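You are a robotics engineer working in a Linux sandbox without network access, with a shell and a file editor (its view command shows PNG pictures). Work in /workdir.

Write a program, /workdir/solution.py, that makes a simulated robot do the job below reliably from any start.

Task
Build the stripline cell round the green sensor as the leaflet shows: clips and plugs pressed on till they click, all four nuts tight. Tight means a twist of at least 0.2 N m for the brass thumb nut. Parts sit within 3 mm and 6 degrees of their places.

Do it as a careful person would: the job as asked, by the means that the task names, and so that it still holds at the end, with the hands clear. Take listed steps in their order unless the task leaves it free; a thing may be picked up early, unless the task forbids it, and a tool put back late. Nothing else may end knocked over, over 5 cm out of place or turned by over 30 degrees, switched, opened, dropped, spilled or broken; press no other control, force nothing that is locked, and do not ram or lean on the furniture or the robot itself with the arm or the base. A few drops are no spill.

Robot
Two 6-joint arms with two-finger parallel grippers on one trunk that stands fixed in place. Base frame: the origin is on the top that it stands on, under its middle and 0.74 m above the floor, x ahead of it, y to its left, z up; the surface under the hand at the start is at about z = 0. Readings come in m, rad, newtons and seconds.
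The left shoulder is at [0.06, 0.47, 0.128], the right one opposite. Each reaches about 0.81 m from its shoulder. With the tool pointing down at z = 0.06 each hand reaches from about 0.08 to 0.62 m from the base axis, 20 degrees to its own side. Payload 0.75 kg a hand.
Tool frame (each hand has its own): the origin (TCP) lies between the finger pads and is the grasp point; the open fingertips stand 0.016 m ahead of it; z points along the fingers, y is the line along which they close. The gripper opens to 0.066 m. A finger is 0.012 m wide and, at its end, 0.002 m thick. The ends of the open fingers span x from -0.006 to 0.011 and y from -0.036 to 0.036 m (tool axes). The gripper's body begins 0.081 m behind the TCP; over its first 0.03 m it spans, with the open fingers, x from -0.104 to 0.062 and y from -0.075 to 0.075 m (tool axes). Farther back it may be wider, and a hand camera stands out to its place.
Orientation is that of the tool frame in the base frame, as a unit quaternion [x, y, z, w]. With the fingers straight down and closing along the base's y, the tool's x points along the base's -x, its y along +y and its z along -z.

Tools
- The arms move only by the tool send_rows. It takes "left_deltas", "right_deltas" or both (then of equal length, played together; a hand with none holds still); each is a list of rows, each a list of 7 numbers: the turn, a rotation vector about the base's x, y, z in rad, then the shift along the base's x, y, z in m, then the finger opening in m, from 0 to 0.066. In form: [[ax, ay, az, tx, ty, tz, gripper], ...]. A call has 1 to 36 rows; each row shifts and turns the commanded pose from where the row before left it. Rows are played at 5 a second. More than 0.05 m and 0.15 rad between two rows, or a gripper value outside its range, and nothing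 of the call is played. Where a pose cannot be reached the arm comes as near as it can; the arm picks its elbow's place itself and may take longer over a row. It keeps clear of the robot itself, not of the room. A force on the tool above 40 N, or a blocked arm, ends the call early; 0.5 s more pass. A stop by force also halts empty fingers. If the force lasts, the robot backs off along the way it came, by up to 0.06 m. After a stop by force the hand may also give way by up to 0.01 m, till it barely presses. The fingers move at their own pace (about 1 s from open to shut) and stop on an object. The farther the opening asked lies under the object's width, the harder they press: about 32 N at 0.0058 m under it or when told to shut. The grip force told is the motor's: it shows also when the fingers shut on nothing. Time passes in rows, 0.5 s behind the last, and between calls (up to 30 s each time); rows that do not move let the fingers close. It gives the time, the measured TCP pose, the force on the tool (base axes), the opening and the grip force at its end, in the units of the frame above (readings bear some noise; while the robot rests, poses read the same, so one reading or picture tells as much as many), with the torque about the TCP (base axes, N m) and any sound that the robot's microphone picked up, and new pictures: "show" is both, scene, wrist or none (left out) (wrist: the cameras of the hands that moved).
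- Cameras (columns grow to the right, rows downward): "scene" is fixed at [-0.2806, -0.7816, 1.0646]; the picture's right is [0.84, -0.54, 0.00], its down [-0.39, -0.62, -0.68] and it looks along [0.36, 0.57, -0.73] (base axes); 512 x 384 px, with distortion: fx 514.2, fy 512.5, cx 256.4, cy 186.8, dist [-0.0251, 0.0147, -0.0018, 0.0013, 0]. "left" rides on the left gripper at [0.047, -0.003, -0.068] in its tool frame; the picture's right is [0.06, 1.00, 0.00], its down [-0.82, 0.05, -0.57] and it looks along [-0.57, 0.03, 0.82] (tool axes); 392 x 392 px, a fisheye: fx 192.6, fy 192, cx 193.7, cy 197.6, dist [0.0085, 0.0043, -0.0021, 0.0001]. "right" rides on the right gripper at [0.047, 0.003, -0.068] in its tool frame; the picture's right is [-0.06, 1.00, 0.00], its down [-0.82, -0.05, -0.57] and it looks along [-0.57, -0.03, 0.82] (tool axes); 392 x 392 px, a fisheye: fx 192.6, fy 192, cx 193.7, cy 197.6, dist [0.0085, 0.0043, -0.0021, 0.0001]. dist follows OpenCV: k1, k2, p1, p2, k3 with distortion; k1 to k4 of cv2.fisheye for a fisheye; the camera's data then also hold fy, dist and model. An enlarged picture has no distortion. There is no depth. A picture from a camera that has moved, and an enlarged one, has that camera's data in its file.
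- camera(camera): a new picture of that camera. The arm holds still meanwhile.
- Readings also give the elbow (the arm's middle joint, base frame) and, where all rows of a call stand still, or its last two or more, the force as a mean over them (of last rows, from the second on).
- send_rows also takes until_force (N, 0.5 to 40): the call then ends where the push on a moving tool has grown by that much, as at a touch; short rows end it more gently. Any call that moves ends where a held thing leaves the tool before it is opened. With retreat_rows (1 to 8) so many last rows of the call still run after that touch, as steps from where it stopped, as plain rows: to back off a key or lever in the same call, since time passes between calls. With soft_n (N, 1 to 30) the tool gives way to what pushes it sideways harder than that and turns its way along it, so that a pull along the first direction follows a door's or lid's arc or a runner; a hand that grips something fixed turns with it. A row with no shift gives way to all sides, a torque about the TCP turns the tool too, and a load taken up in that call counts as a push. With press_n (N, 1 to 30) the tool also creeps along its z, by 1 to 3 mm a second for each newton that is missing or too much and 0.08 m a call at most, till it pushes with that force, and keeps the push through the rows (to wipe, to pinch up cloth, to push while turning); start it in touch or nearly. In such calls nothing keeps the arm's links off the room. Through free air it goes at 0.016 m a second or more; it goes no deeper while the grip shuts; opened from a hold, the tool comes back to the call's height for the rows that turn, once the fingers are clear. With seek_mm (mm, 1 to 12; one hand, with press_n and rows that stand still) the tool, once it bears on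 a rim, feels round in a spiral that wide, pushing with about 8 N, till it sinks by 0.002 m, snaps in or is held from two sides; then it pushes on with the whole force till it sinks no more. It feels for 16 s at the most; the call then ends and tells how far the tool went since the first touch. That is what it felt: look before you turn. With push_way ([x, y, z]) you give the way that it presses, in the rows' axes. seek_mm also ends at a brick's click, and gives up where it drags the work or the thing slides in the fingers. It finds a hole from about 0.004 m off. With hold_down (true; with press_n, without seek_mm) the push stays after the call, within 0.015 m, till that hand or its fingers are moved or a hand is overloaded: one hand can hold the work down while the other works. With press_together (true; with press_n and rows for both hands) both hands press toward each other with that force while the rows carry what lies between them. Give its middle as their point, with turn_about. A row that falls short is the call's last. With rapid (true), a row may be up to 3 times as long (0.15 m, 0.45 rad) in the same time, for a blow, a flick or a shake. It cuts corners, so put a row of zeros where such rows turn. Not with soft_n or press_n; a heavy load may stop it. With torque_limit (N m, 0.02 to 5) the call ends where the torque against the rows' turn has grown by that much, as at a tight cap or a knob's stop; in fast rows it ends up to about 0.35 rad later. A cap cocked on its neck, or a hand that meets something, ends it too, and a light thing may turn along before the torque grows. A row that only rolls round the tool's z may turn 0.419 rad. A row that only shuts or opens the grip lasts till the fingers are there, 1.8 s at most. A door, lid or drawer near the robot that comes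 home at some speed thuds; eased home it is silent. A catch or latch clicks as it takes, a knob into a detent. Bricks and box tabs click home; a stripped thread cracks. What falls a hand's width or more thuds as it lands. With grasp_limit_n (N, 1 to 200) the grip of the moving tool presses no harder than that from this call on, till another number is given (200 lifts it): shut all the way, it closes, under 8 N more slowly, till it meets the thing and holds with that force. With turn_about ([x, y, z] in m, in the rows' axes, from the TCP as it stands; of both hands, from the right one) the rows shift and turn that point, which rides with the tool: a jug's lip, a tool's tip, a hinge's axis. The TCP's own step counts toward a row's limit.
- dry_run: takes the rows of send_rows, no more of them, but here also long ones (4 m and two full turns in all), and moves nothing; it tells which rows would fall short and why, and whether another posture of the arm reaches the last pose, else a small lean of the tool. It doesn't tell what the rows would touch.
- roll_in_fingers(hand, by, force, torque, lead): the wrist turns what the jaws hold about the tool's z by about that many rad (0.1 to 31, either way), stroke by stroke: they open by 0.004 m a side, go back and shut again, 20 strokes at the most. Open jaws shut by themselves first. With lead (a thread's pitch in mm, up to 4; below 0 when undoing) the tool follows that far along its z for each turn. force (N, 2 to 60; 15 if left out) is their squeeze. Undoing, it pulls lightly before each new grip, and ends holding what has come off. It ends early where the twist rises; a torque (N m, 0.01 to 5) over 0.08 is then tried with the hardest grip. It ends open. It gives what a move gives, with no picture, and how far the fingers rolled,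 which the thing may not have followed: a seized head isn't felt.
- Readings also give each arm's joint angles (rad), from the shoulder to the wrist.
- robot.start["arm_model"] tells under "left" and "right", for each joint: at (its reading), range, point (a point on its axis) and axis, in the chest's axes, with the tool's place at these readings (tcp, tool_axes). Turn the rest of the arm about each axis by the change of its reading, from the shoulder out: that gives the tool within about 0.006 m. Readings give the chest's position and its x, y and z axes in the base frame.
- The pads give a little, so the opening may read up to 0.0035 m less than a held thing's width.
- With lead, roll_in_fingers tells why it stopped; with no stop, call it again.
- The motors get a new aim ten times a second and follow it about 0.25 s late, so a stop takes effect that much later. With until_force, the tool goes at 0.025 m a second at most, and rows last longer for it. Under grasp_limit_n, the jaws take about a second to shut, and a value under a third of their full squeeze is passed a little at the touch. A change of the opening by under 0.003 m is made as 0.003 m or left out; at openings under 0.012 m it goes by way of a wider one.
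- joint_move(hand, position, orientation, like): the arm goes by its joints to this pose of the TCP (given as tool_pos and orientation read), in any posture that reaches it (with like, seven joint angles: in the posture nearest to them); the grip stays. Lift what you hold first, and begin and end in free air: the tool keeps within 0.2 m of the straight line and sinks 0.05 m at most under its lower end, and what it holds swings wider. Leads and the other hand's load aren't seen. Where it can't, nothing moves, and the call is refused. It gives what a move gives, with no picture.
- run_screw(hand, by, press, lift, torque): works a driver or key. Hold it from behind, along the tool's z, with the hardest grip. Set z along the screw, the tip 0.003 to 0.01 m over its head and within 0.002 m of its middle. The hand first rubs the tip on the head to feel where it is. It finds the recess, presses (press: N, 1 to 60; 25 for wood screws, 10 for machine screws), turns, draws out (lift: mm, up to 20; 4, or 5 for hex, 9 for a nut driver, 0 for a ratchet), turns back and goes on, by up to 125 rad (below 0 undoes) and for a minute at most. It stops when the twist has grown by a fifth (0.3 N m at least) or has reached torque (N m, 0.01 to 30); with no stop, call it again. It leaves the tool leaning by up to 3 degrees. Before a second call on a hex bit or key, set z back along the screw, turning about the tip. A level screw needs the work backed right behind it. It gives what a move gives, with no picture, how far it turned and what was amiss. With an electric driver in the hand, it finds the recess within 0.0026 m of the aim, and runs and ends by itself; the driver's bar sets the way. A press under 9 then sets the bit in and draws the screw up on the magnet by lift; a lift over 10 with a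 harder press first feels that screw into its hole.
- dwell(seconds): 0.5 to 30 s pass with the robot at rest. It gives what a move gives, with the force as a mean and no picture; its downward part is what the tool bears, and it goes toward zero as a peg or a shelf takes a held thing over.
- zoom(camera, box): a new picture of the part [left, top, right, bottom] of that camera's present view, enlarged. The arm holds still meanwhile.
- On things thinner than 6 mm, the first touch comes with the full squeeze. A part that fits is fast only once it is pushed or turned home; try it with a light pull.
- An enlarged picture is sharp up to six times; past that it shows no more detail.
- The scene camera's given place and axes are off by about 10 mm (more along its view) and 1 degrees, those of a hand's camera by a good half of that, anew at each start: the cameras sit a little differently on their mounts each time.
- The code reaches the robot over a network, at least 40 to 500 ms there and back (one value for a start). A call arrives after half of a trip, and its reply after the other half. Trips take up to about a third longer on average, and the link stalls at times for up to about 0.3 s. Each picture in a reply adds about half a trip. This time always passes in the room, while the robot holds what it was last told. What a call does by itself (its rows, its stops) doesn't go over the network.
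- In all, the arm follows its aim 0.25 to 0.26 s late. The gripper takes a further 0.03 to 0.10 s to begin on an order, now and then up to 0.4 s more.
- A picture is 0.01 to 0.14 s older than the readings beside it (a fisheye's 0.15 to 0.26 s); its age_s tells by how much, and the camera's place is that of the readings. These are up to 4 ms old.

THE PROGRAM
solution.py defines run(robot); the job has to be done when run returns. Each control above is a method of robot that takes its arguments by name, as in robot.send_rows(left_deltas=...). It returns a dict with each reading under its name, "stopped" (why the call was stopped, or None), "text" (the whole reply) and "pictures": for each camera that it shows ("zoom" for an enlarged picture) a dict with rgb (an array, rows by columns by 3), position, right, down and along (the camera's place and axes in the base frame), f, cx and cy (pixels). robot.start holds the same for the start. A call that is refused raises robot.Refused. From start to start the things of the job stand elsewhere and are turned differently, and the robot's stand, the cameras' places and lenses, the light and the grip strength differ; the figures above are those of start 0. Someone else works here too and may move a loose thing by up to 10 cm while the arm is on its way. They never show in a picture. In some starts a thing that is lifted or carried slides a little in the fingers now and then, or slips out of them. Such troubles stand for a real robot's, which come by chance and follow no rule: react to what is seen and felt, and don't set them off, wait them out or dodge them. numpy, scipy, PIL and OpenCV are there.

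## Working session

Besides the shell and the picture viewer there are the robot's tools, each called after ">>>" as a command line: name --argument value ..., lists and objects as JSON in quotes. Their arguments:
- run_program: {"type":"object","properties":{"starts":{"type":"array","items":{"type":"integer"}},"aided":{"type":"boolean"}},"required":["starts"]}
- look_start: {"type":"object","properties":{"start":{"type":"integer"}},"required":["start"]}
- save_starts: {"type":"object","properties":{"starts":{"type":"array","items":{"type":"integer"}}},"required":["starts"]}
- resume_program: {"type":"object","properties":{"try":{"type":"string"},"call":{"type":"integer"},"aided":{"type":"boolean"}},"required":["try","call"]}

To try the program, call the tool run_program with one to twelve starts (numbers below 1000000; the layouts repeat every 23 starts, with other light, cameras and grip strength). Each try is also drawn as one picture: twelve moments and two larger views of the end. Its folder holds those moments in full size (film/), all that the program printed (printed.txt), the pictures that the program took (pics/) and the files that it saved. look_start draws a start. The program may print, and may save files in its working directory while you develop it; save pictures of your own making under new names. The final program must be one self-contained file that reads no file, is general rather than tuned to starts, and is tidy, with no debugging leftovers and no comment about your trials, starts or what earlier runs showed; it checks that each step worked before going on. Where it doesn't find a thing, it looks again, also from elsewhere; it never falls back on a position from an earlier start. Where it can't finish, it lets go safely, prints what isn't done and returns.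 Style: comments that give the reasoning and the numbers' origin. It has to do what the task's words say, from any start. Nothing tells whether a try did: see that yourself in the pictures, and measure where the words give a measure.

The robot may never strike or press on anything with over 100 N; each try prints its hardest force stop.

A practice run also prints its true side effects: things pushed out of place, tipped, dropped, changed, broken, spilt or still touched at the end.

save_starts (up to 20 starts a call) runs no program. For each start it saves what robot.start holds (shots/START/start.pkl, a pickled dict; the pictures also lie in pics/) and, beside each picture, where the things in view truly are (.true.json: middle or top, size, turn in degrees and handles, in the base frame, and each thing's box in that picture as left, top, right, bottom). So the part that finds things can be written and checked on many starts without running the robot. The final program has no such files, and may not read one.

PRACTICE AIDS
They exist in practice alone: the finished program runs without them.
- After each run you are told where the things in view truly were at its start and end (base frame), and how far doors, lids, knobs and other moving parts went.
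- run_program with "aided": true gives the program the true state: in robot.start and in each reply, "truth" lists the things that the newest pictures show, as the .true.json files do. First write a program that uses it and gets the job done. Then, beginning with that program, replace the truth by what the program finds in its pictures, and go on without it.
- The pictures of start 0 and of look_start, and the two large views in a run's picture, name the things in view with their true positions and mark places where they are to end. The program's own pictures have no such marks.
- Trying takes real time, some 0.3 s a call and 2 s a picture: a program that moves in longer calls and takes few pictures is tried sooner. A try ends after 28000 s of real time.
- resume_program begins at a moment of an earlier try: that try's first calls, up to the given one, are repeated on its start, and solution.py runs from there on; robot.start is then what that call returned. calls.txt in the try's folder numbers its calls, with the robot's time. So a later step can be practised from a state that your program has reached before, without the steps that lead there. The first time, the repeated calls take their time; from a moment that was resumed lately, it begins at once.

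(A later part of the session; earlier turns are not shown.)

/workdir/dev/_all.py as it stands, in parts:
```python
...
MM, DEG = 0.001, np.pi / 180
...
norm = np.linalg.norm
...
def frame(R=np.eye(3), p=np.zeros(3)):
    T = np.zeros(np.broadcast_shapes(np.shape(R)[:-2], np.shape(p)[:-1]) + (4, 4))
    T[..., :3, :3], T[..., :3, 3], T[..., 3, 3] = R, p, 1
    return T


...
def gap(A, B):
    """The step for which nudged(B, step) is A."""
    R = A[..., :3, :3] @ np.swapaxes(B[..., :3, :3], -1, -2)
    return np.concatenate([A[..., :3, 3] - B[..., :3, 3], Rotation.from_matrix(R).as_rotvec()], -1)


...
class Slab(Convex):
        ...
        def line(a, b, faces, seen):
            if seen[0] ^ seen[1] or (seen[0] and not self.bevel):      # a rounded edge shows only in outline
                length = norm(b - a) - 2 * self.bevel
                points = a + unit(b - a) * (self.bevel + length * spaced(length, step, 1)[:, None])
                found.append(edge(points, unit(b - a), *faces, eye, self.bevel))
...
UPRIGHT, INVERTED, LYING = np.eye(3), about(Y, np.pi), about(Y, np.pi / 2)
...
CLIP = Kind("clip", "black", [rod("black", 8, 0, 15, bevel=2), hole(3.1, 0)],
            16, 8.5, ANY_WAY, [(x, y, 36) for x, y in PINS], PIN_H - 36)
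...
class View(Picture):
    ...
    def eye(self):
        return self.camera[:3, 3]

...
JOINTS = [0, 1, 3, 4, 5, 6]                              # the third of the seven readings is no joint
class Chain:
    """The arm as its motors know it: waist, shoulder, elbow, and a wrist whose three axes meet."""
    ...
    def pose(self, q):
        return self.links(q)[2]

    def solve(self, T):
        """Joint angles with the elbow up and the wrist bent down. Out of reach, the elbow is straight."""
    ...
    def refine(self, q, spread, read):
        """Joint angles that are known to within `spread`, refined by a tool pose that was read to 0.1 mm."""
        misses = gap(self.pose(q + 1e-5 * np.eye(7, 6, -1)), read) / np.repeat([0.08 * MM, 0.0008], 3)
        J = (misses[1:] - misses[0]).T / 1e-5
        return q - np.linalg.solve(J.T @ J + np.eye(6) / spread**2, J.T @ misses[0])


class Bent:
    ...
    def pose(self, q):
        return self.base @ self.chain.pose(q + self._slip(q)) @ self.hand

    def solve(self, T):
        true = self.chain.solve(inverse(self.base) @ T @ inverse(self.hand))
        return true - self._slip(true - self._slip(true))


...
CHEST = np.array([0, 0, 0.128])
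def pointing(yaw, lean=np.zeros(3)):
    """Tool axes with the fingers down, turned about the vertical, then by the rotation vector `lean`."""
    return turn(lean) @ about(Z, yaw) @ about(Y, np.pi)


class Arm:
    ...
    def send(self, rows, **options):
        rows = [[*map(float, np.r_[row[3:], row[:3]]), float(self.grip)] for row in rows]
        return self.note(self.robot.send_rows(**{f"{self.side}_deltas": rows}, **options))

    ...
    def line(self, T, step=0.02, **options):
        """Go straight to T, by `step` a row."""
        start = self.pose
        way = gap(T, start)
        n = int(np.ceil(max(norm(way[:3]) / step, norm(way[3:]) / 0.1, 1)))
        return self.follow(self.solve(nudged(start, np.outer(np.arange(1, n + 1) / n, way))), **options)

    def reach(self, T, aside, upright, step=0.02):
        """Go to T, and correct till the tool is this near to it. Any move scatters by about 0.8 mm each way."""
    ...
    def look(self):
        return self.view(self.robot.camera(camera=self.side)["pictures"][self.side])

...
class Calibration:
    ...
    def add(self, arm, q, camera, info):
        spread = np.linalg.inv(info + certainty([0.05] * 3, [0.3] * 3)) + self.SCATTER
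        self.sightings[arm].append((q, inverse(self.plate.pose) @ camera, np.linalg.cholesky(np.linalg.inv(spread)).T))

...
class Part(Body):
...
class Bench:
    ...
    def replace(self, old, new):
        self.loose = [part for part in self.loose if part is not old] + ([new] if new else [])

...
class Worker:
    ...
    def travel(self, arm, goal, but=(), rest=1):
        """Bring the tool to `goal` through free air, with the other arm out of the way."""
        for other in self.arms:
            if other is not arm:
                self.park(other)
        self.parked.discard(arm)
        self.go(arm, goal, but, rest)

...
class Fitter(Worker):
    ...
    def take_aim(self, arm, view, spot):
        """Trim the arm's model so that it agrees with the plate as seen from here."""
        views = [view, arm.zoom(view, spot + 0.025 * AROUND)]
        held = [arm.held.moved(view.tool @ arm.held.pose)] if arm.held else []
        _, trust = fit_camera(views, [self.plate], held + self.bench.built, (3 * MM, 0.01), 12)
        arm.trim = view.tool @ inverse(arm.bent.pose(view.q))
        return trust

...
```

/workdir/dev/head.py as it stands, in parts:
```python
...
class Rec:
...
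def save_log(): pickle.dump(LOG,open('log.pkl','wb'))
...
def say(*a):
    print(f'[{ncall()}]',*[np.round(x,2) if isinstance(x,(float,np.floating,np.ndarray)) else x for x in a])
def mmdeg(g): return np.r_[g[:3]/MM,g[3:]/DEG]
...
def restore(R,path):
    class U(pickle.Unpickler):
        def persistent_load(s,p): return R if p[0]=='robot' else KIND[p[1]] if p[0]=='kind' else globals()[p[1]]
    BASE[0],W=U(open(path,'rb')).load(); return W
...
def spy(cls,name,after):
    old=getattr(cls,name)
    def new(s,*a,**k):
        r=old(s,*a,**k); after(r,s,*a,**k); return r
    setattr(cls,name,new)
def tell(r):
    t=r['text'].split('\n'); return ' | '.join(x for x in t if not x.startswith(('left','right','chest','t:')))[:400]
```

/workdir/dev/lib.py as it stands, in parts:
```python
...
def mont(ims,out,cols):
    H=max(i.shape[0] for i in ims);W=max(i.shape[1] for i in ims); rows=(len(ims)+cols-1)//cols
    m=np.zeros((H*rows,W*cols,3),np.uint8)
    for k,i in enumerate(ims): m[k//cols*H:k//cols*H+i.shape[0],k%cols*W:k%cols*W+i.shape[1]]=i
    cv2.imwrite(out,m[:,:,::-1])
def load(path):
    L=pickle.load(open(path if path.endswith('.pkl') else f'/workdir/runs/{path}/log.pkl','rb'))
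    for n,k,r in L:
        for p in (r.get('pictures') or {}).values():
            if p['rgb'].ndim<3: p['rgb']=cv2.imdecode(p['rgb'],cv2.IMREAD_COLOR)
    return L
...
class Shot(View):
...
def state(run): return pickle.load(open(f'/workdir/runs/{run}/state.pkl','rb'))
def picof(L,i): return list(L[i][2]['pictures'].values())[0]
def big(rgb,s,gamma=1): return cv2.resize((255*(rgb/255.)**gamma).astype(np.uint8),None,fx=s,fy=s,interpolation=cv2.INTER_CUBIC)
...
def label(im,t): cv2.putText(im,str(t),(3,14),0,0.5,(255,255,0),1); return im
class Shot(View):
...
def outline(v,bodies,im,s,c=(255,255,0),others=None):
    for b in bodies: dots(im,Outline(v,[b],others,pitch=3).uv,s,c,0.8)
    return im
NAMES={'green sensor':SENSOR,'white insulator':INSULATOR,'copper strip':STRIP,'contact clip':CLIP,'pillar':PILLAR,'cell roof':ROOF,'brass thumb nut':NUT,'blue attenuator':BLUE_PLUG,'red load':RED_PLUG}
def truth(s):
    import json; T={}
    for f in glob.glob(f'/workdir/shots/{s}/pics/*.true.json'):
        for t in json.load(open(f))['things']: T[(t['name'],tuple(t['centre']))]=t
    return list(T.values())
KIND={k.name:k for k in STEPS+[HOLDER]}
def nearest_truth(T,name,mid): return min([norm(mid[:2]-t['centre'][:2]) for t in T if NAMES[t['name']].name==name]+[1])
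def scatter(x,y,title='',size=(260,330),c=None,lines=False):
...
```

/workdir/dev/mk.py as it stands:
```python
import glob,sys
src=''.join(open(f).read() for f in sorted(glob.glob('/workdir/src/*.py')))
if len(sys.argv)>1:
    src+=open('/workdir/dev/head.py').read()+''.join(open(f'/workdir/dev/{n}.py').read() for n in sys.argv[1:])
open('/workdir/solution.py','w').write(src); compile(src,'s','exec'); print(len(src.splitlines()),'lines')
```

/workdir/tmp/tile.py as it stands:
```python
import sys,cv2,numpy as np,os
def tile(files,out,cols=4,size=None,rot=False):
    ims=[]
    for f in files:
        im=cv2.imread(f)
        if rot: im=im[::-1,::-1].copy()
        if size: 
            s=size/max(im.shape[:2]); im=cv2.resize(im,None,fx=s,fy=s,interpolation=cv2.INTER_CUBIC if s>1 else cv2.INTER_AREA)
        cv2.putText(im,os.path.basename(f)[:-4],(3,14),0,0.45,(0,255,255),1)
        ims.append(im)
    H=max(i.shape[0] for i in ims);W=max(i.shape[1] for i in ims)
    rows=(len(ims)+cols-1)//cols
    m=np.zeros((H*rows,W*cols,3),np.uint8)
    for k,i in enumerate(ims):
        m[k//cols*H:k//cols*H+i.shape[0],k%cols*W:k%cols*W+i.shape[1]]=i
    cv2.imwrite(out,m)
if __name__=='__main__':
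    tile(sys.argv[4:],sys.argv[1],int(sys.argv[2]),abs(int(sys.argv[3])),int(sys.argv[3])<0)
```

>>> resume_program --try "022_start1" --call 68

```text
start 1: the program ran to its end; ended at 277 s after 122 calls; force stops 1, the hardest at 45 N; side effects: none; picture: runs/023_start1/film.png
truly, at the start (base frame, m): pillar middle [0.386, 0.239, 0.044], turned 175.0 degrees; pillar middle [0.382, 0.187, 0.044], turned 175.0 degrees; pillar middle [0.334, 0.243, 0.044], turned 175.0 degrees; pillar middle [0.33, 0.191, 0.044], turned 175.0 degrees; white insulator middle [0.521, 0.109, 0.017], turned 115.0 degrees; white insulator middle [0.342, 0.344, 0.017], turned 37.0 degrees; green sensor middle [0.067, -0.294, 0.009], turned -16.0 degrees; copper strip middle [0.457, 0.115, 0.013], turned -90.0 degrees; cell roof middle [0.469, -0.118, 0.026], turned -87.0 degrees; brass thumb nut middle [0.412, -0.262, 0.009], turned -84.0 degrees; brass thumb nut middle [0.347, -0.357, 0.009], turned -26.0 degrees; brass thumb nut middle [0.227, -0.226, 0.017], turned 180.0 degrees; brass thumb nut middle [0.479, -0.298, 0.009], turned -114.0 degrees; contact clip middle [0.255, 0.304, 0.008], turned 100.0 degrees; contact clip middle [0.167, 0.324, 0.008], turned 15.0 degrees; blue attenuator middle [0.252, -0.276, 0.033], turned 53.0 degrees
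truly, at the end (base frame, m): pillar middle [0.386, 0.239, 0.044], turned 175.0 degrees; pillar middle [0.382, 0.187, 0.044], turned 175.0 degrees; pillar middle [0.334, 0.243, 0.044], turned 172.0 degrees; pillar middle [0.33, 0.191, 0.044], turned 175.0 degrees; white insulator middle [0.285, -0.11, 0.029], turned 173.0 degrees; white insulator middle [0.285, 0.07, 0.029], turned 37.0 degrees; copper strip middle [0.284, -0.019, 0.047], turned -90.0 degrees; cell roof middle [0.469, -0.118, 0.026], turned -87.0 degrees; brass thumb nut middle [0.412, -0.262, 0.009], turned -84.0 degrees; brass thumb nut middle [0.347, -0.357, 0.009], turned -26.0 degrees; brass thumb nut middle [0.227, -0.226, 0.017], turned 180.0 degrees; brass thumb nut middle [0.479, -0.298, 0.009], turned -114.0 degrees; contact clip middle [0.285, 0.07, 0.057], turned -2.0 degrees; contact clip middle [0.285, -0.11, 0.057], turned 102.0 degrees; blue attenuator middle [0.252, -0.276, 0.033], turned 53.0 degrees; red load middle [0.186, -0.344, 0.009], turned -143.0 degrees
1  0.    0.41] F [ 1.1 -1.4  3.4]
[93]    low [-0.03  0.41  7.21 -0.26  0.1   0.52] F [-0.4 -0.7  3.8]
[94]    down [-0.09  0.38  1.76 -0.18 -0.1   0.19] F [-2.7  8.5  9.1]
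[98] checkpoint 3 t 154.1 wall 160
[98] strip left 0.37 0.0 0.0
[108]  seen [-4.14 -1.23  2.5  -1.04  0.06  0.78] 0.8 w 47.4
[115]  held [ 0.65 -0.36  0.93  0.63 -0.81  0.05] 0.75 trim [ 0.26 -0.57  0.35  0.05  0.04 -0.04]
[115]    over [ 0.87 -0.14 15.18 -0.04 -0.17  0.16] F [  4.3 -10.   -3.8]
[116]    in [-0.38  0.6   5.57 -0.18 -0.16 -0.04] F [ 1.3 -2.5  2.8]
[117]    down [-0.4   0.67  0.62 -0.25 -0.18 -0.04] F [ 1.7 -5.   6.4]
[121] checkpoint 4 t 190.5 wall 211
[121] clip left 0.42 10.0 10.0
[128]  seen [ -7.23  -2.55  -0.14  -1.09   1.97 169.96] 0.7 w 14.5
[136]  held [ 0.04  1.15 -1.48 -0.19 -2.01  0.03] 0.72 trim [-0.63 -0.49 -0.49 -0.11  0.17  0.09]
[136]    over [-0.32  2.04 12.37  0.38  0.13  0.26] F [ 1.9 -6.4 -3.4]
[137]    in [ 0.29  2.42 10.   -0.12 -0.45  0.01] F [-1.3  1.9 17.6]
[140]    over [-0.28 -0.71 11.81 -0.13  0.01 -0.19] F [ 1.  -3.  -4.5]
[141]    in [-0.46  0.36  1.56 -0.2   0.04 -0.16] F [-2.3  1.4  5.1]
[142]    pressed [ 0.62 -0.26  0.16 -0.83 -0.67  0.21] F [-7.1  7.1 32.1]
[146] checkpoint 5 t 220.0 wall 273
[146] clip left 3.94 40.0 40.0
[154]  seen [  -5.94   -4.36    1.3    -0.02    0.04 -105.05] 0.66 w 14.7
[162]  held [ 0.73  0.7  -1.1  -0.04 -0.07  0.03] 0.68 trim [-0.44  0.3  -0.8  -0.58  0.08 -0.32]
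[162]    over [-2.11 -1.49 14.04 -0.05  0.1  -0.11] F [ 1.  -0.4 -5.2]
[163]    in [-1.59 -2.05 10.07 -1.12 -0.31  0.  ] F [ 1.8 -3.7  7.6]
[167]    over [ 0.38 -0.17 14.16 -0.08  0.09 -0.12] F [-3.6  8.  -2.2]
[168]    in [ 0.73 -1.58  9.96 -1.07  0.07  0.3 ] F [ 0.4 -0.2  4.7]
[173]    over [ 0.47  0.72 12.51  0.16 -0.17  0.08] F [-0.1 -1.   3.5]
[174]    in [-0.21 -0.73  8.4  -0.53  0.1   0.21] F [-1.8  5.9  7.6]
[176]    over [-0.97  0.18 10.12  0.3   0.32  0.19] F [ 1.   1.  -4.9]
[177]    in [-0.1  -0.04  3.79 -0.4   0.2   0.19] F [ 0.2 -1.3  3.7]
[178]    pressed [ 0.82 -6.09 -1.77 -3.16 -0.11  0.54] F [-6.4 17.3 24.2]
[182] checkpoint 6 t 263.7 wall 367
[182] pillar left 0.25 0.0 0.0
[188]     stops so far: 1, the hardest at 45 N | stopped in row 3 (left hand): the force on the tool passed its limit at 45 N (the readings are from after the stop); the commanded pose is now the measured one
[189]     stops so far: 1, the hardest at 45 N
[190]     stops so far: 1, the hardest at 45 N
[190]  seen [-7.2  11.75  5.38  7.48 -6.64 95.52] 0.14 w 0.0
```

```bash
cd /workdir; ls runs/023_start1 | tr '\n' ' '; ls runs/023_start1/pics/*.png | tail -14 | xargs -n1 basename | tr '\n' ' '; cd dev; python -c "
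from lib import *
L=load('023_start1')
print(len(L))
for i,(n,k,r) in enumerate(L):
    if k.get('press_n'): print(i+68,r['text'][:900].replace('\n',' | '))
for i in range(113,len(L)):
    n,k,r=L[i]; print(i+68,n,len(k.get('left_deltas',[])),r.get('left_tool_pos'),r.get('left_wrist_force'),r.get('left_gripper_width'))
"
```

```text
calls.txt cp_2.pkl cp_3.pkl cp_4.pkl cp_5.pkl cp_6.pkl film film.png log.pkl pics printed.txt solution.py 169_left.png 172_left.png 175_left.png 176_zoom.png 183_left.png 184_zoom.png 185_zoom.png 192_left.png 197_left.png 204_left.png 208_left.png 211_left.png 214_left.png 215_zoom.png 123
142 t: 217.7 | left_tool_pos: [0.2845, 0.0556, 0.0647] | left_orientation: [0.036, 0.99, -0.011, 0.137] | left_wrist_force: [-7.1, 7.1, 32.1] | left_mean force: [-5.21, 4.94, 24.98] | left_wrist_torque: [0.7, 0.61, 0.11] | left_gripper_width: 0.0144 | left_grip_force: 30.9 | left_joint angles: [1.175, 0.393, 0.0, 1.609, -0.281, 1.019, 1.234] | left_elbow: [0.125, 0.3129, 0.382] | right_tool_pos: [0.3798, -0.4309, 0.2522] | right_orientation: [0.014, 0.999, 0.031, 0.001] | right_wrist_force: [0.3, -0.1, -0.7] | right_mean force: [-0.02, 0.01, -0.03] | right_wrist_torque: [-0.01, 0.04, 0.01] | right_gripper_width: 0.0459 | right_grip_force: 0.0 | right_joint angles: [0.086, -0.127, 0.0, 1.637, 0.059, 1.625, 0.115] | right_elbow: [0.081, -0.468, 0.433] | left joints allow a turn about the tool's z of: [4.189, -1.745] | chest position: [-0.0001, -0.0002, 0.128] | chest axes: [[1.0, 0.0, 0.0003], [0.0, 1.0, 0.0001], [-0.0003, -0.0001, 1.
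178 t: 261.2 | left_tool_pos: [0.2724, -0.1219, 0.0598] | left_orientation: [0.679, 0.642, -0.217, 0.283] | left_wrist_force: [-6.4, 17.3, 24.2] | left_mean force: [-3.78, 10.64, 18.01] | left_wrist_torque: [0.49, 0.37, -0.12] | left_gripper_width: 0.0143 | left_grip_force: 30.9 | left_joint angles: [1.162, 0.642, 0.0, 1.356, 0.45, 0.478, -0.796] | left_elbow: [0.1501, 0.261, 0.3328] | right_tool_pos: [0.3798, -0.4309, 0.2522] | right_orientation: [0.014, 0.999, 0.031, 0.001] | right_wrist_force: [0.4, -0.2, 0.0] | right_mean force: [-0.02, 0.12, 0.06] | right_wrist_torque: [-0.04, -0.02, 0.0] | right_gripper_width: 0.0459 | right_grip_force: 0.1 | right_joint angles: [0.086, -0.127, 0.0, 1.637, 0.059, 1.625, 0.115] | right_elbow: [0.081, -0.468, 0.433] | left joints allow a turn about the tool's z of: [2.269, -3.84] | chest position: [-0.0001, -0.0002, 0.128] | chest axes: [[1.0, 0.0, 0.0002], [0.0, 1.0, -0.0001], [-0.0002, 0.0001,
181 send_rows 4 [0.2741, -0.1158, 0.0606] [2.0, 1.0, -3.0] 0.0262
182 camera 0 None None None
183 send_rows 23 [0.3434, 0.2378, 0.1277] [5.3, -7.0, 0.5] 0.0262
184 camera 0 None None None
185 zoom 0 None None None
186 send_rows 3 [0.337, 0.2454, 0.0987] [-0.1, -1.1, 1.9] 0.0262
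187 send_rows 3 [0.3396, 0.2376, 0.0937] [-0.6, -4.0, 23.2] 0.0295
188 send_rows 3 [0.3403, 0.2359, 0.0946] [-1.5, 0.6, 3.2] 0.0268
189 send_rows 1 [0.3403, 0.2347, 0.0969] [0.5, -0.6, 5.0] 0.0
190 send_rows 5 [0.3402, 0.2354, 0.1381] [0.3, -0.2, -4.9] 0.0
```

```bash
cd /workdir && python tmp/tile.py tmp/a.png 4 330 runs/023_start1/pics/{169_left,172_left,204_left,208_left,211_left,214_left,215_zoom,184_zoom}.png; cd dev; python -c "
from lib import *
L=load('023_start1')
S=set()
for i,(n,k,r) in enumerate(L):
    for x in r['text'].split('\n'):
        if not x.startswith(('left_','right_','chest','t:')): S.add((x[:200]))
print(len(S)); print('\n'.join(sorted(x for x in S if 'allow' not in x)[:20]))
print(L[142-68][2].keys())
"
```

```text
28
2.17 times; it has an f, cx and cy of its own
3.08 times; it has an f, cx and cy of its own
3.42 times; it has an f, cx and cy of its own
3.86 times; it has an f, cx and cy of its own
4.07 times; it has an f, cx and cy of its own
4.38 times; it has an f, cx and cy of its own
4.97 times; it has an f, cx and cy of its own
5.61 times; it has an f, cx and cy of its own
5.71 times; it has an f, cx and cy of its own
5.73 times; it has an f, cx and cy of its own
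5.75 times; it has an f, cx and cy of its own
stopped in row 3 (left hand): the force on the tool passed its limit at 45 N (the readings are from after the stop); the commanded pose is now the measured one
stops so far: 1, the hardest at 45 N
taken
dict_keys(['stopped', 'text', 't', 'left_tool_pos', 'left_orientation', 'left_wrist_force', 'left_mean force', 'left_wrist_torque', 'left_gripper_width', 'left_grip_force', 'left_joint angles', 'left_elbow', 'right_tool_pos', 'right_orientation', 'right_wrist_force', 'right_mean force', 'right_wrist_torque', 'right_gripper_width', 'right_grip_force', 'right_joint angles', 'right_elbow', "left joints allow a turn about the tool's z of", 'chest position', 'chest axes', 'pictures', 'wall'])
```

View /workdir/tmp/a.png

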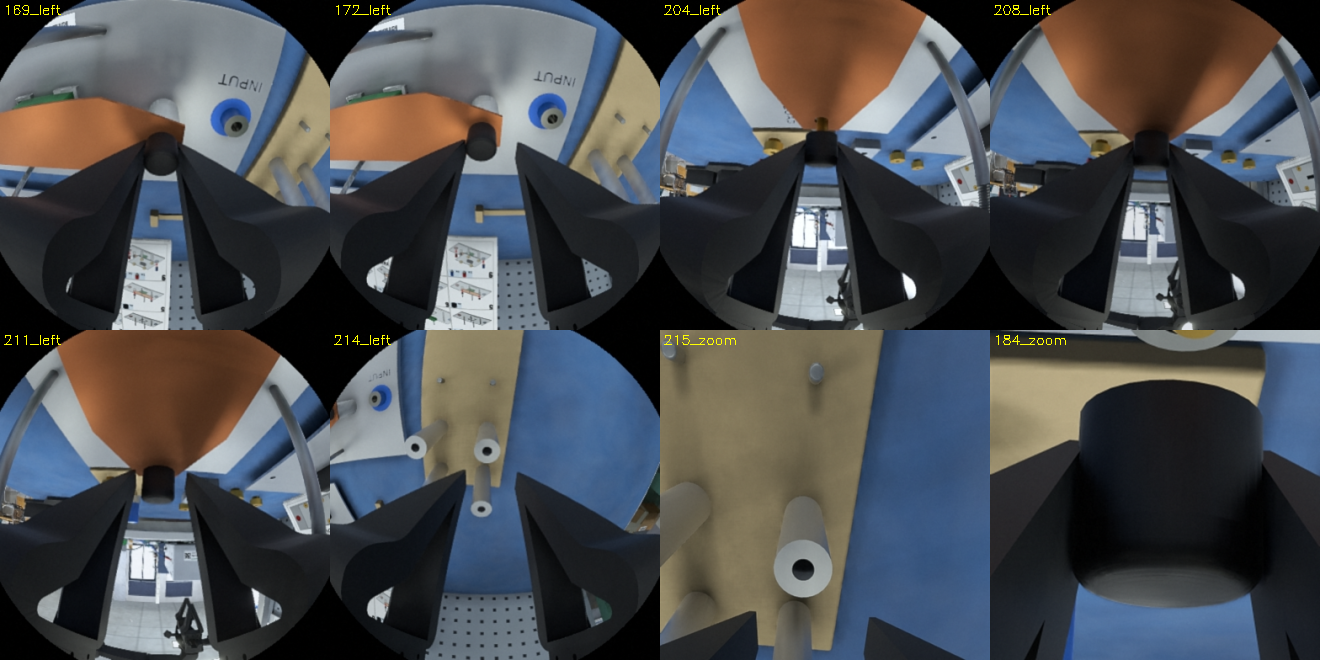

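```bash
cd /workdir
cat > dev/m2.py <<'E'
spy(Arm,'send',lambda r,a,*x,**k:tell(r) and say('   ',tell(r)))
def run(robot):
    R=Rec(robot)
    try:
        W=restore(R,'/workdir/runs/023_start1/cp_6.pkl')
        clips=[p for p in W.bench.built if p.kind is CLIP]
        for clip,a in zip(clips,W.arms):
            top=clip.at+Z*0.015
            a.grip=0.0
            def tool(h): return frame(pointing(0),top+Z*(h+0.016))@frame(p=[-0.0025,0,0])
            W.travel(a,tool(0.03)); v=a.look(); W.take_aim(a,v,top)
            a.reach(tool(0.006),1*MM,2*MM)
            def where(tag,r=None): say('  ',tag,mmdeg(gap(a.pose,tool(0))),'F',a.force,r and r.get(a.side+'_mean force'))
            where('over'); a.line(tool(0.0),0.004,touching=True); where('touch')
            for f in (5,10,15,20,25,30):
                r=a.send([np.zeros(6)]*6,press_n=f,push_way=[0,0,-1]); where(f,r)
            v=a.look(); a.lag*=0
            a.line(tool(0.04))
    finally: save_log()
E
python dev/mk.py m2
```

```text
1666 lines
```

>>> resume_program --try "023_start1" --call 182

```text
start 1: the program ran to its end; ended at 311 s after 32 calls; force stops 0; side effects: cell clip is still touched; picture: runs/024_start1/film.png
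truly, at the start (base frame, m): pillar middle [0.386, 0.239, 0.044], turned 175.0 degrees; pillar middle [0.382, 0.187, 0.044], turned 175.0 degrees; pillar middle [0.334, 0.243, 0.044], turned 175.0 degrees; pillar middle [0.33, 0.191, 0.044], turned 175.0 degrees; white insulator middle [0.521, 0.109, 0.017], turned 115.0 degrees; white insulator middle [0.342, 0.344, 0.017], turned 37.0 degrees; green sensor middle [0.067, -0.294, 0.009], turned -16.0 degrees; copper strip middle [0.457, 0.115, 0.013], turned -90.0 degrees; cell roof middle [0.469, -0.118, 0.026], turned -87.0 degrees; brass thumb nut middle [0.412, -0.262, 0.009], turned -84.0 degrees; brass thumb nut middle [0.347, -0.357, 0.009], turned -26.0 degrees; brass thumb nut middle [0.227, -0.226, 0.017], turned 180.0 degrees; brass thumb nut middle [0.479, -0.298, 0.009], turned -114.0 degrees; contact clip middle [0.255, 0.304, 0.008], turned 100.0 degrees; contact clip middle [0.167, 0.324, 0.008], turned 15.0 degrees; blue attenuator middle [0.252, -0.276, 0.033], turned 53.0 degrees
truly, at the end (base frame, m): pillar middle [0.386, 0.239, 0.044], turned 175.0 degrees; pillar middle [0.382, 0.187, 0.044], turned 175.0 degrees; pillar middle [0.334, 0.243, 0.044], turned 175.0 degrees; pillar middle [0.33, 0.191, 0.044], turned 175.0 degrees; white insulator middle [0.285, -0.11, 0.029], turned 173.0 degrees; white insulator middle [0.285, 0.07, 0.029], turned 37.0 degrees; copper strip middle [0.284, -0.019, 0.047], turned -90.0 degrees; cell roof middle [0.469, -0.118, 0.026], turned -87.0 degrees; brass thumb nut middle [0.412, -0.262, 0.009], turned -84.0 degrees; brass thumb nut middle [0.347, -0.357, 0.009], turned -26.0 degrees; brass thumb nut middle [0.227, -0.226, 0.017], turned 180.0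 degrees; brass thumb nut middle [0.479, -0.298, 0.009], turned -114.0 degrees; contact clip middle [0.285, 0.07, 0.056], turned -26.0 degrees; contact clip middle [0.381, 0.44, 0.236], turned -161.0 degrees; blue attenuator middle [0.252, -0.276, 0.033], turned 53.0 degrees; red load middle [0.186, -0.344, 0.009], turned -143.0 degrees
[189]    over [ 1.44  1.18  6.82  0.16 -0.06  0.01] F [-3.6 10.7  5.3] None
[190]    touch [ 1.6   1.12  6.57 -0.55 -0.32  0.28] F [ 2.2  1.8 18.2] None
[191]    5 [ 1.16  1.26  6.82 -0.3  -0.08  0.33] F [-0.6  5.1  6.9] [-0.08, 5.53, 8.06]
[192]    10 [ 1.67  1.06  6.79 -0.51 -0.19  0.37] F [ 1.3  2.2 12. ] [1.44, 2.8, 12.66]
[193]    15 [ 1.98  0.82  6.59 -0.71 -0.31  0.38] F [ 1.8  3.1 17.1] [1.81, 2.05, 15.96]
[194]     heard: snap
[194]    20 [ 2.37  0.19  5.38 -0.94 -0.45  0.47] F [-0.2  5.2 22.8] [0.33, 3.99, 20.63]
[195]    25 [ 0.93 -1.21  0.18 -1.26 -0.5   0.43] F [-0.2  3.4 26. ] [-0.14, 4.65, 23.14]
[196]    30 [ 1.02 -0.99 -0.23 -1.4  -0.6   0.52] F [-1.2  6.8 33.9] [-1.32, 6.02, 31.73]
[205]    over [-0.12  0.92  6.06  0.13  0.36 -0.03] F [ 0.1  1.  -4.7] None
[206]    touch [ 0.83 -0.67  0.5   0.2  -0.31 -0.05] F [-0.1  0.6  3.5] None
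[207]    5 [ 0.65 -0.78 -4.15  0.31 -0.4  -0.02] F [-0.4 -0.8  7.9] [0.85, -0.61, 8.67]
[208]    10 [ 0.54 -0.72 -4.13  0.32 -0.4  -0.01] F [ 1.5 -0.4 13.8] [0.43, -0.65, 12.38]
[209]    15 [ 0.94 -0.04 -4.14  0.59 -0.59  0.01] F [-1.3 -2.7 17.5] [0.13, -1.72, 16.37]
[210]    20 [ 1.03  0.2  -4.26  0.89 -0.76  0.  ] F [-1.6 -4.8 22.6] [-1.52, -3.78, 21.08]
[211]    25 [ 1.52  1.17 -4.27  1.34 -1.04  0.09] F [-2.6 -5.2 28. ] [-1.95, -4.78, 26.2]
[212]    30 [ 1.9   1.88 -4.12  1.61 -1.21  0.1 ] F [-2.1 -6.1 32.5] [-2.22, -5.49, 31.6]
```

```bash
cd /workdir/dev && python -c "
from lib import *
def show(run,base,rng,side):
    L=load(run)
    for c in rng:
        n,k,r=L[c-base]
        if n=='send_rows': d=np.sum(k[side+'_deltas'],0); print(c,len(k[side+'_deltas']),np.round(d[3:6]*1000,1),k.get('press_n'),np.array(r[side+'_tool_pos'])*1000,r[side+'_wrist_force'],r[side+'_gripper_width'],r['t'])
show('023_start1',68,range(139,148),'left');print();show('023_start1',68,range(175,184),'left');print()
show('024_start1',182,range(188,200),'left');show('024_start1',182,range(204,215),'right')
"
```

```text
139 2 [ 1.2 -3.8 15.9] None [283.9  59.   74.4] [-1.6, 4.6, 0.5] 0.0144 213.2
140 2 [ 1.2 -4.  12. ] None [284.4  55.1  76.1] [1.0, -3.0, -4.5] 0.0144 214.2
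141 4 [  1.5   7.1 -26.1] None [284.   56.1  65.8] [-2.3, 1.4, 5.1] 0.0144 215.5
142 8 [0. 0. 0.] 28 [284.5  55.6  64.7] [-7.1, 7.1, 32.1] 0.0144 217.7
144 1 [0. 0. 0.] None [284.   49.9  65.4] [-5.3, 5.3, 25.4] 0.0266 218.8
145 3 [-0.2 -2.4 48.1] None [284.4  60.1  76.1] [-0.5, 0.2, -5.3] 0.0264 220.0
147 35 [-110.6  280.4  -30.9] None [177.1 335.8  60.5] [4.7, -3.0, -2.2] 0.0264 227.9

176 2 [ 2.5 -4.4 32.1] None [ 272.  -117.6   72.2] [1.0, 1.0, -4.9] 0.0147 257.6
177 4 [  2.2   5.9 -29.4] None [ 272.4 -117.2   65.8] [0.2, -1.3, 3.7] 0.0147 259.0
178 8 [0. 0. 0.] 28 [ 272.4 -121.9   59.8] [-6.4, 17.3, 24.2] 0.0143 261.2
180 1 [0. 0. 0.] None [ 277.8 -123.4   60. ] [-4.3, 14.2, 20.0] 0.0266 262.3
181 4 [-0.9 -3.8 50.8] None [ 274.1 -115.8   60.6] [2.0, 1.0, -3.0] 0.0262 263.7
183 23 [ 70.9 360.6  50.3] None [343.4 237.8 127.7] [5.3, -7.0, 0.5] 0.0262 269.8

188 2 [-3.7 -2.9 -1. ] None [286.5  60.7  81.3] [2.2, -2.6, 10.5] 0.0149 272.5
189 2 [ 0.1 -3.8  2.3] None [286.8  60.7  81.3] [-3.6, 10.7, 5.3] 0.0149 273.5
190 3 [ -3.3   2.3 -10.4] None [286.9  60.6  81.2] [2.2, 1.8, 18.2] 0.0149 274.6
191 6 [0. 0. 0.] 5 [286.5  60.8  81.3] [-0.6, 5.1, 6.9] 0.0149 276.5
192 6 [0. 0. 0.] 10 [286.9  60.6  81.3] [1.3, 2.2, 12.0] 0.0149 278.3
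193 6 [0. 0. 0.] 15 [287.2  60.3  81.2] [1.8, 3.1, 17.1] 0.0149 280.1
194 6 [0. 0. 0.] 20 [287.5  59.7  80. ] [-0.2, 5.2, 22.8] 0.015 281.9
195 6 [0. 0. 0.] 25 [285.9  58.3  74.8] [-0.2, 3.4, 26.0] 0.0149 283.6
196 6 [0. 0. 0.] 30 [286.   58.5  74.4] [-1.2, 6.8, 33.9] 0.015 285.4
198 4 [-0.5 -1.5 47.7] None [278.6  59.8  87.7] [-0.6, 4.1, -2.1] 0.0149 286.9
199 16 [107.7 387.2 148.9] None [386.6 440.8 238.6] [-0.7, -0.5, -5.3] 0.0149 290.8
204 2 [ 2.9 -0.1  9.5] None [ 283.5 -110.9   86.1] [4.8, 9.2, -0.5] 0.0 296.8
205 2 [2.6 2.9 6.3] None [ 284.  -110.    89.1] [0.1, 1.0, -4.7] 0.0 297.8
206 3 [ -4.4  -2.8 -18.9] None [ 284.9 -111.7   83.4] [-0.1, 0.6, 3.5] 0.0 299.0
207 6 [0. 0. 0.] 5 [ 284.8 -111.7   78.7] [-0.4, -0.8, 7.9] 0.0 300.8
208 6 [0. 0. 0.] 10 [ 284.7 -111.7   78.7] [1.5, -0.4, 13.8] 0.0 302.5
209 6 [0. 0. 0.] 15 [ 285.1 -111.1   78.7] [-1.3, -2.7, 17.5] 0.0 304.3
210 6 [0. 0. 0.] 20 [ 285.3 -110.8   78.6] [-1.6, -4.8, 22.6] 0.0 306.1
211 6 [0. 0. 0.] 25 [ 285.8 -109.9   78.6] [-2.6, -5.2, 28.0] 0.0 307.9
212 6 [0. 0. 0.] 30 [ 286.3 -109.1   78.7] [-2.1, -6.1, 32.5] 0.0 309.7
214 4 [-1.8 -0.1 51.6] None [ 280.  -115.2   94.7] [0.5, 0.7, -3.9] 0.0 311.2
```

```bash
cd /workdir/dev && cat > t19.py <<'E'
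from lib import *
rows=[]
for run in ('023_start1','022_start1','013_start1'):
    L=load(run); L0=load('022_start1')
    for side in ('left','right'):
        ch=Chain(L0[0][2]['arm_model'][side],CHEST); prev=None
        for n,k,r in L:
            if side+'_tool_pos' not in r: continue
            T=frame(Rotation.from_quat(r[side+'_orientation']).as_matrix(),r[side+'_tool_pos'])
            q=ch.refine(np.array(r[side+'_joint angles'])[JOINTS],0.0005,T)
            J=(gap(ch.pose(q+1e-5*np.eye(6)),ch.pose(q))/1e-5).T
            tau=J.T@np.r_[r[side+'_wrist_force'],r[side+'_wrist_torque']]
            if n=='send_rows' and side+'_deltas' in k and prev is not None and not k.get('press_n') and not r['stopped']:
                d=np.sum(k[side+'_deltas'],0); d=np.r_[d[3:6],d[:3]]
                if norm(d[:3])<0.04 and norm(d[3:])<0.1:
                    rows.append(np.r_[np.linalg.solve(J,d)-(q-prev[0]),tau-prev[1]])
            prev=(q,tau)
rows=np.array(rows); print(len(rows))
ims=[]
for j in range(6):
    x,y=rows[:,j],rows[:,6+j]; k=(x@y)/(x@x); print(j,k,(y@y)/(x@y),np.std(y-k*x)); ims.append(scatter(x*1000,y,f'j{j} {k:.1f}'))
mont(ims,'/workdir/tmp/a.png',3)
E
python t19.py
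```

```text
145
0 -52.38265320531304 -252.12911262321057 0.5319523045114628
1 -130.02705424222506 -268.169410418743 2.110777287443819
2 -117.45135074281568 -632.813312845045 2.745598171977854
3 -9.48684582557493 -413.7245022349699 0.26390038086958406
4 -97.06305743128638 -673.504606989848 1.636139536869244
5 -7.18486221863544 -26.777181557637498 0.08055560663625606
```

View /workdir/tmp/a.png

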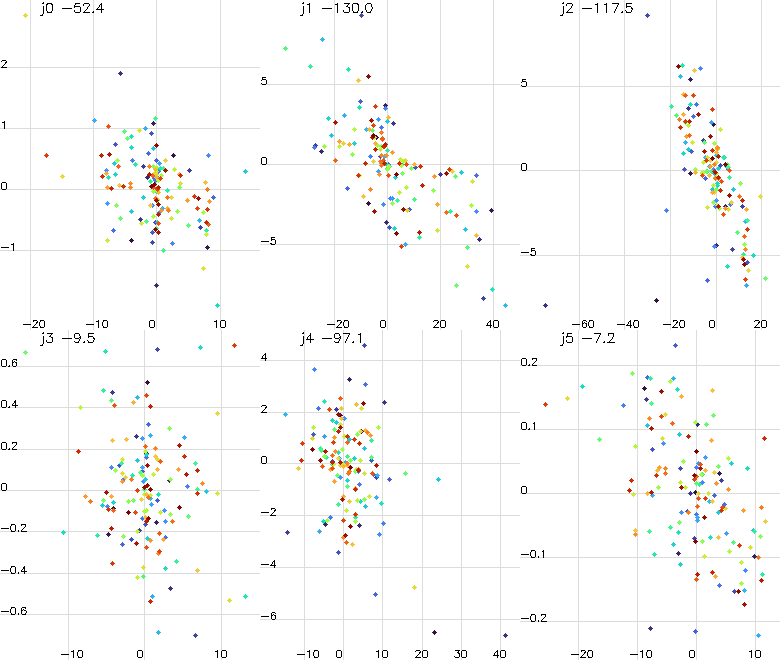

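```bash
cd /workdir
cat dev/s1.py dev/t11.py; ls runs | tr '\n' ' '; cd dev; python -c "
from lib import *
for s in range(20):
    T=truth(s); print(s,len(T),' '.join(f\"{t['name'].split()[-1][:4]}:{t['foot_top_z'][0]*1000:.0f}-{t['foot_top_z'][1]*1000:.0f}\" for t in sorted(T,key=lambda t:t['name']) if (NAMES[t['name']].name,round(t['foot_top_z'][0]*1000),round(t['foot_top_z'][1]*1000)) not in [('nut',0,17),('clip',0,15),('pillar',8,80),('insulator',0,34),('sensor',0,18),('strip',12,14),('roof',12,39)]))
"
```

```text
def run(robot):
    R=Rec(robot); W=Worker(R); calls=[]
    _id=identify
    def ident(view,guess,others,sup):
        p=_id(view,guess,others,sup); calls.append((len(LOG)-1,view.tool,view.mount,view.table_hue,guess.kind.name,guess.pose,guess.trust,[(o.kind.name,o.pose) for o in others if isinstance(o,Part)],p and (p.pose,p.trust,p.shown))); return p
    globals()['identify']=ident; t=time.time()
    try:
        V=W.get_bearings(); t1=time.time()
        for a in W.arms: V+=list(W.survey(a,STEPS+[HOLDER]))
        print('t',round(t1-t),round(time.time()-t1),LOG[-2][2].get('t'),len(calls),[(k.name,W.bench.missing(k)) for k in STEPS+[HOLDER] if W.bench.missing(k)])
    finally:
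        pickle.dump(dict(errors={a.side:a.bent.errors for a in W.arms},mount={a.side:a.mount for a in W.arms},plate=W.plate.pose,easel=W.bench.easel[0].pose,calls=calls,loose=[(p.kind.name,p.pose,p.trust) for p in W.bench.loose]),open('state.pkl','wb')); save_log()
from lib import *
for s in range(20):
    st=pickle.load(open(f'../shots/{s}/start.pkl','rb'))
    print(s,[ (np.round(st[h+'_tool_pos'],2).tolist(),np.round(st[h+'_joint angles'][:2],2).tolist()) for h in('left','right')]) if s in(2,5,7,8,9,12,15,18) else 0
ims=[]
for s in(0,1,6,11,13):
    run=f'012_start{s}'; L=load(run); S=state(run); T=truth(s); fp=0
    for i,tool,mount,th,name,gp,gt,oth,res in S['calls']:
        v=Shot(picof(L,i),tool,mount,0.066,th); g=Part(KIND[name],gp); p=Part(KIND[name],res[0]) if res else g
        true=nearest_truth(T,name,p.middle)<0.015 or name in('red plug',)
        ok=bool(res) and res[1]>0.5 and res[2]>0.7
        if true!=ok and name!='holder' or (name=='holder' and res and res[1]>0.42):
            ims.append(label(outline(v,[p],big(v.rgb,0.55),0.55),f"{s}:{i} {name[:4]} {gt:.2f} "+(f"{res[1]:.2f} {res[2]:.1f}" if res else '')+('' if true else '!')))
        fp+=not true
    print(s,fp,len(S['calls']))
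print(len(ims)); mont(ims[:60],'../tmp/a.png',10)
002_start1 003_start0 004_start1 005_start1 006_start1 006_start3 007_start1 008_start5 009_start5 010_start0 010_start13 010_start2 010_start6 011_start13 012_start0 012_start1 012_start11 012_start13 012_start5 012_start6 013_start1 014_start1 015_start1 016_start1 017_start1 018_start1 019_start1 020_start1 021_start1 022_start1 023_start1 024_start1 0 16 atte:-1-20 roof:9-43
1 16 atte:8-57 nut:8-25
2 16 atte:-1-20
3 16 atte:-1-20 nut:8-25
4 16 atte:-1-20 nut:8-25
5 16 atte:-1-20 nut:-5-30 nut:-4-29 roof:4-46
6 16 atte:-1-20 nut:-4-29 roof:0-49
7 16 atte:-2-21
8 16 atte:-1-20
9 16 atte:-1-20
10 16 atte:-1-20 nut:8-25 roof:12-41
11 16 atte:-1-20 nut:-4-29 clip:8-23
12 16 atte:-1-20
13 16 atte:-1-20 roof:4-43 clip:-2-18
14 16 atte:-1-20 clip:8-23
15 16 atte:-1-20 clip:8-23
16 16 atte:-1-20 roof:9-43
17 16 atte:-1-20 roof:8-43
18 16 atte:-1-20
19 16 atte:-1-20 nut:8-25
```

```bash
cd /workdir/dev && cat > t20.py <<'E'
from lib import *
ims=[];D=[]
for s in(0,1,6,11,13):
    run=f'012_start{s}'; L=load(run); S=state(run); T=truth(s)
    for i,tool,mount,th,name,gp,gt,oth,res in S['calls']:
        if not res or name=='holder': continue
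        v=Shot(picof(L,i),tool,mount,0.066,th); p=Part(KIND[name],res[0])
        d=nearest_truth(T,name,p.middle)
        D.append((s,i,name,d,res[1],p.bottom,p.rest is LYING))
        ims.append((name,d<0.012,label(outline(v,[p],big(v.rgb,0.33),0.33),f"{s}:{i} {res[1]:.2f}"+('' if d<0.012 else '!'))))
import collections
print(collections.Counter((n,t) for n,t,_ in ims))
ims.sort(key=lambda x:(not x[1],x[0]))
mont([i[2] for i in ims if i[1]],'../tmp/a.png',11); mont([i[2] for i in ims if not i[1]][:110],'../tmp/b.png',11)
E
python t20.py
```

```text
Counter({('pillar', np.False_): 66, ('pillar', np.True_): 38, ('nut', np.True_): 21, ('insulator', np.False_): 13, ('clip', np.True_): 10, ('insulator', np.True_): 8, ('blue plug', np.True_): 6, ('red plug', False): 6, ('sensor', np.True_): 5, ('clip', np.False_): 3, ('nut', np.False_): 1})
```

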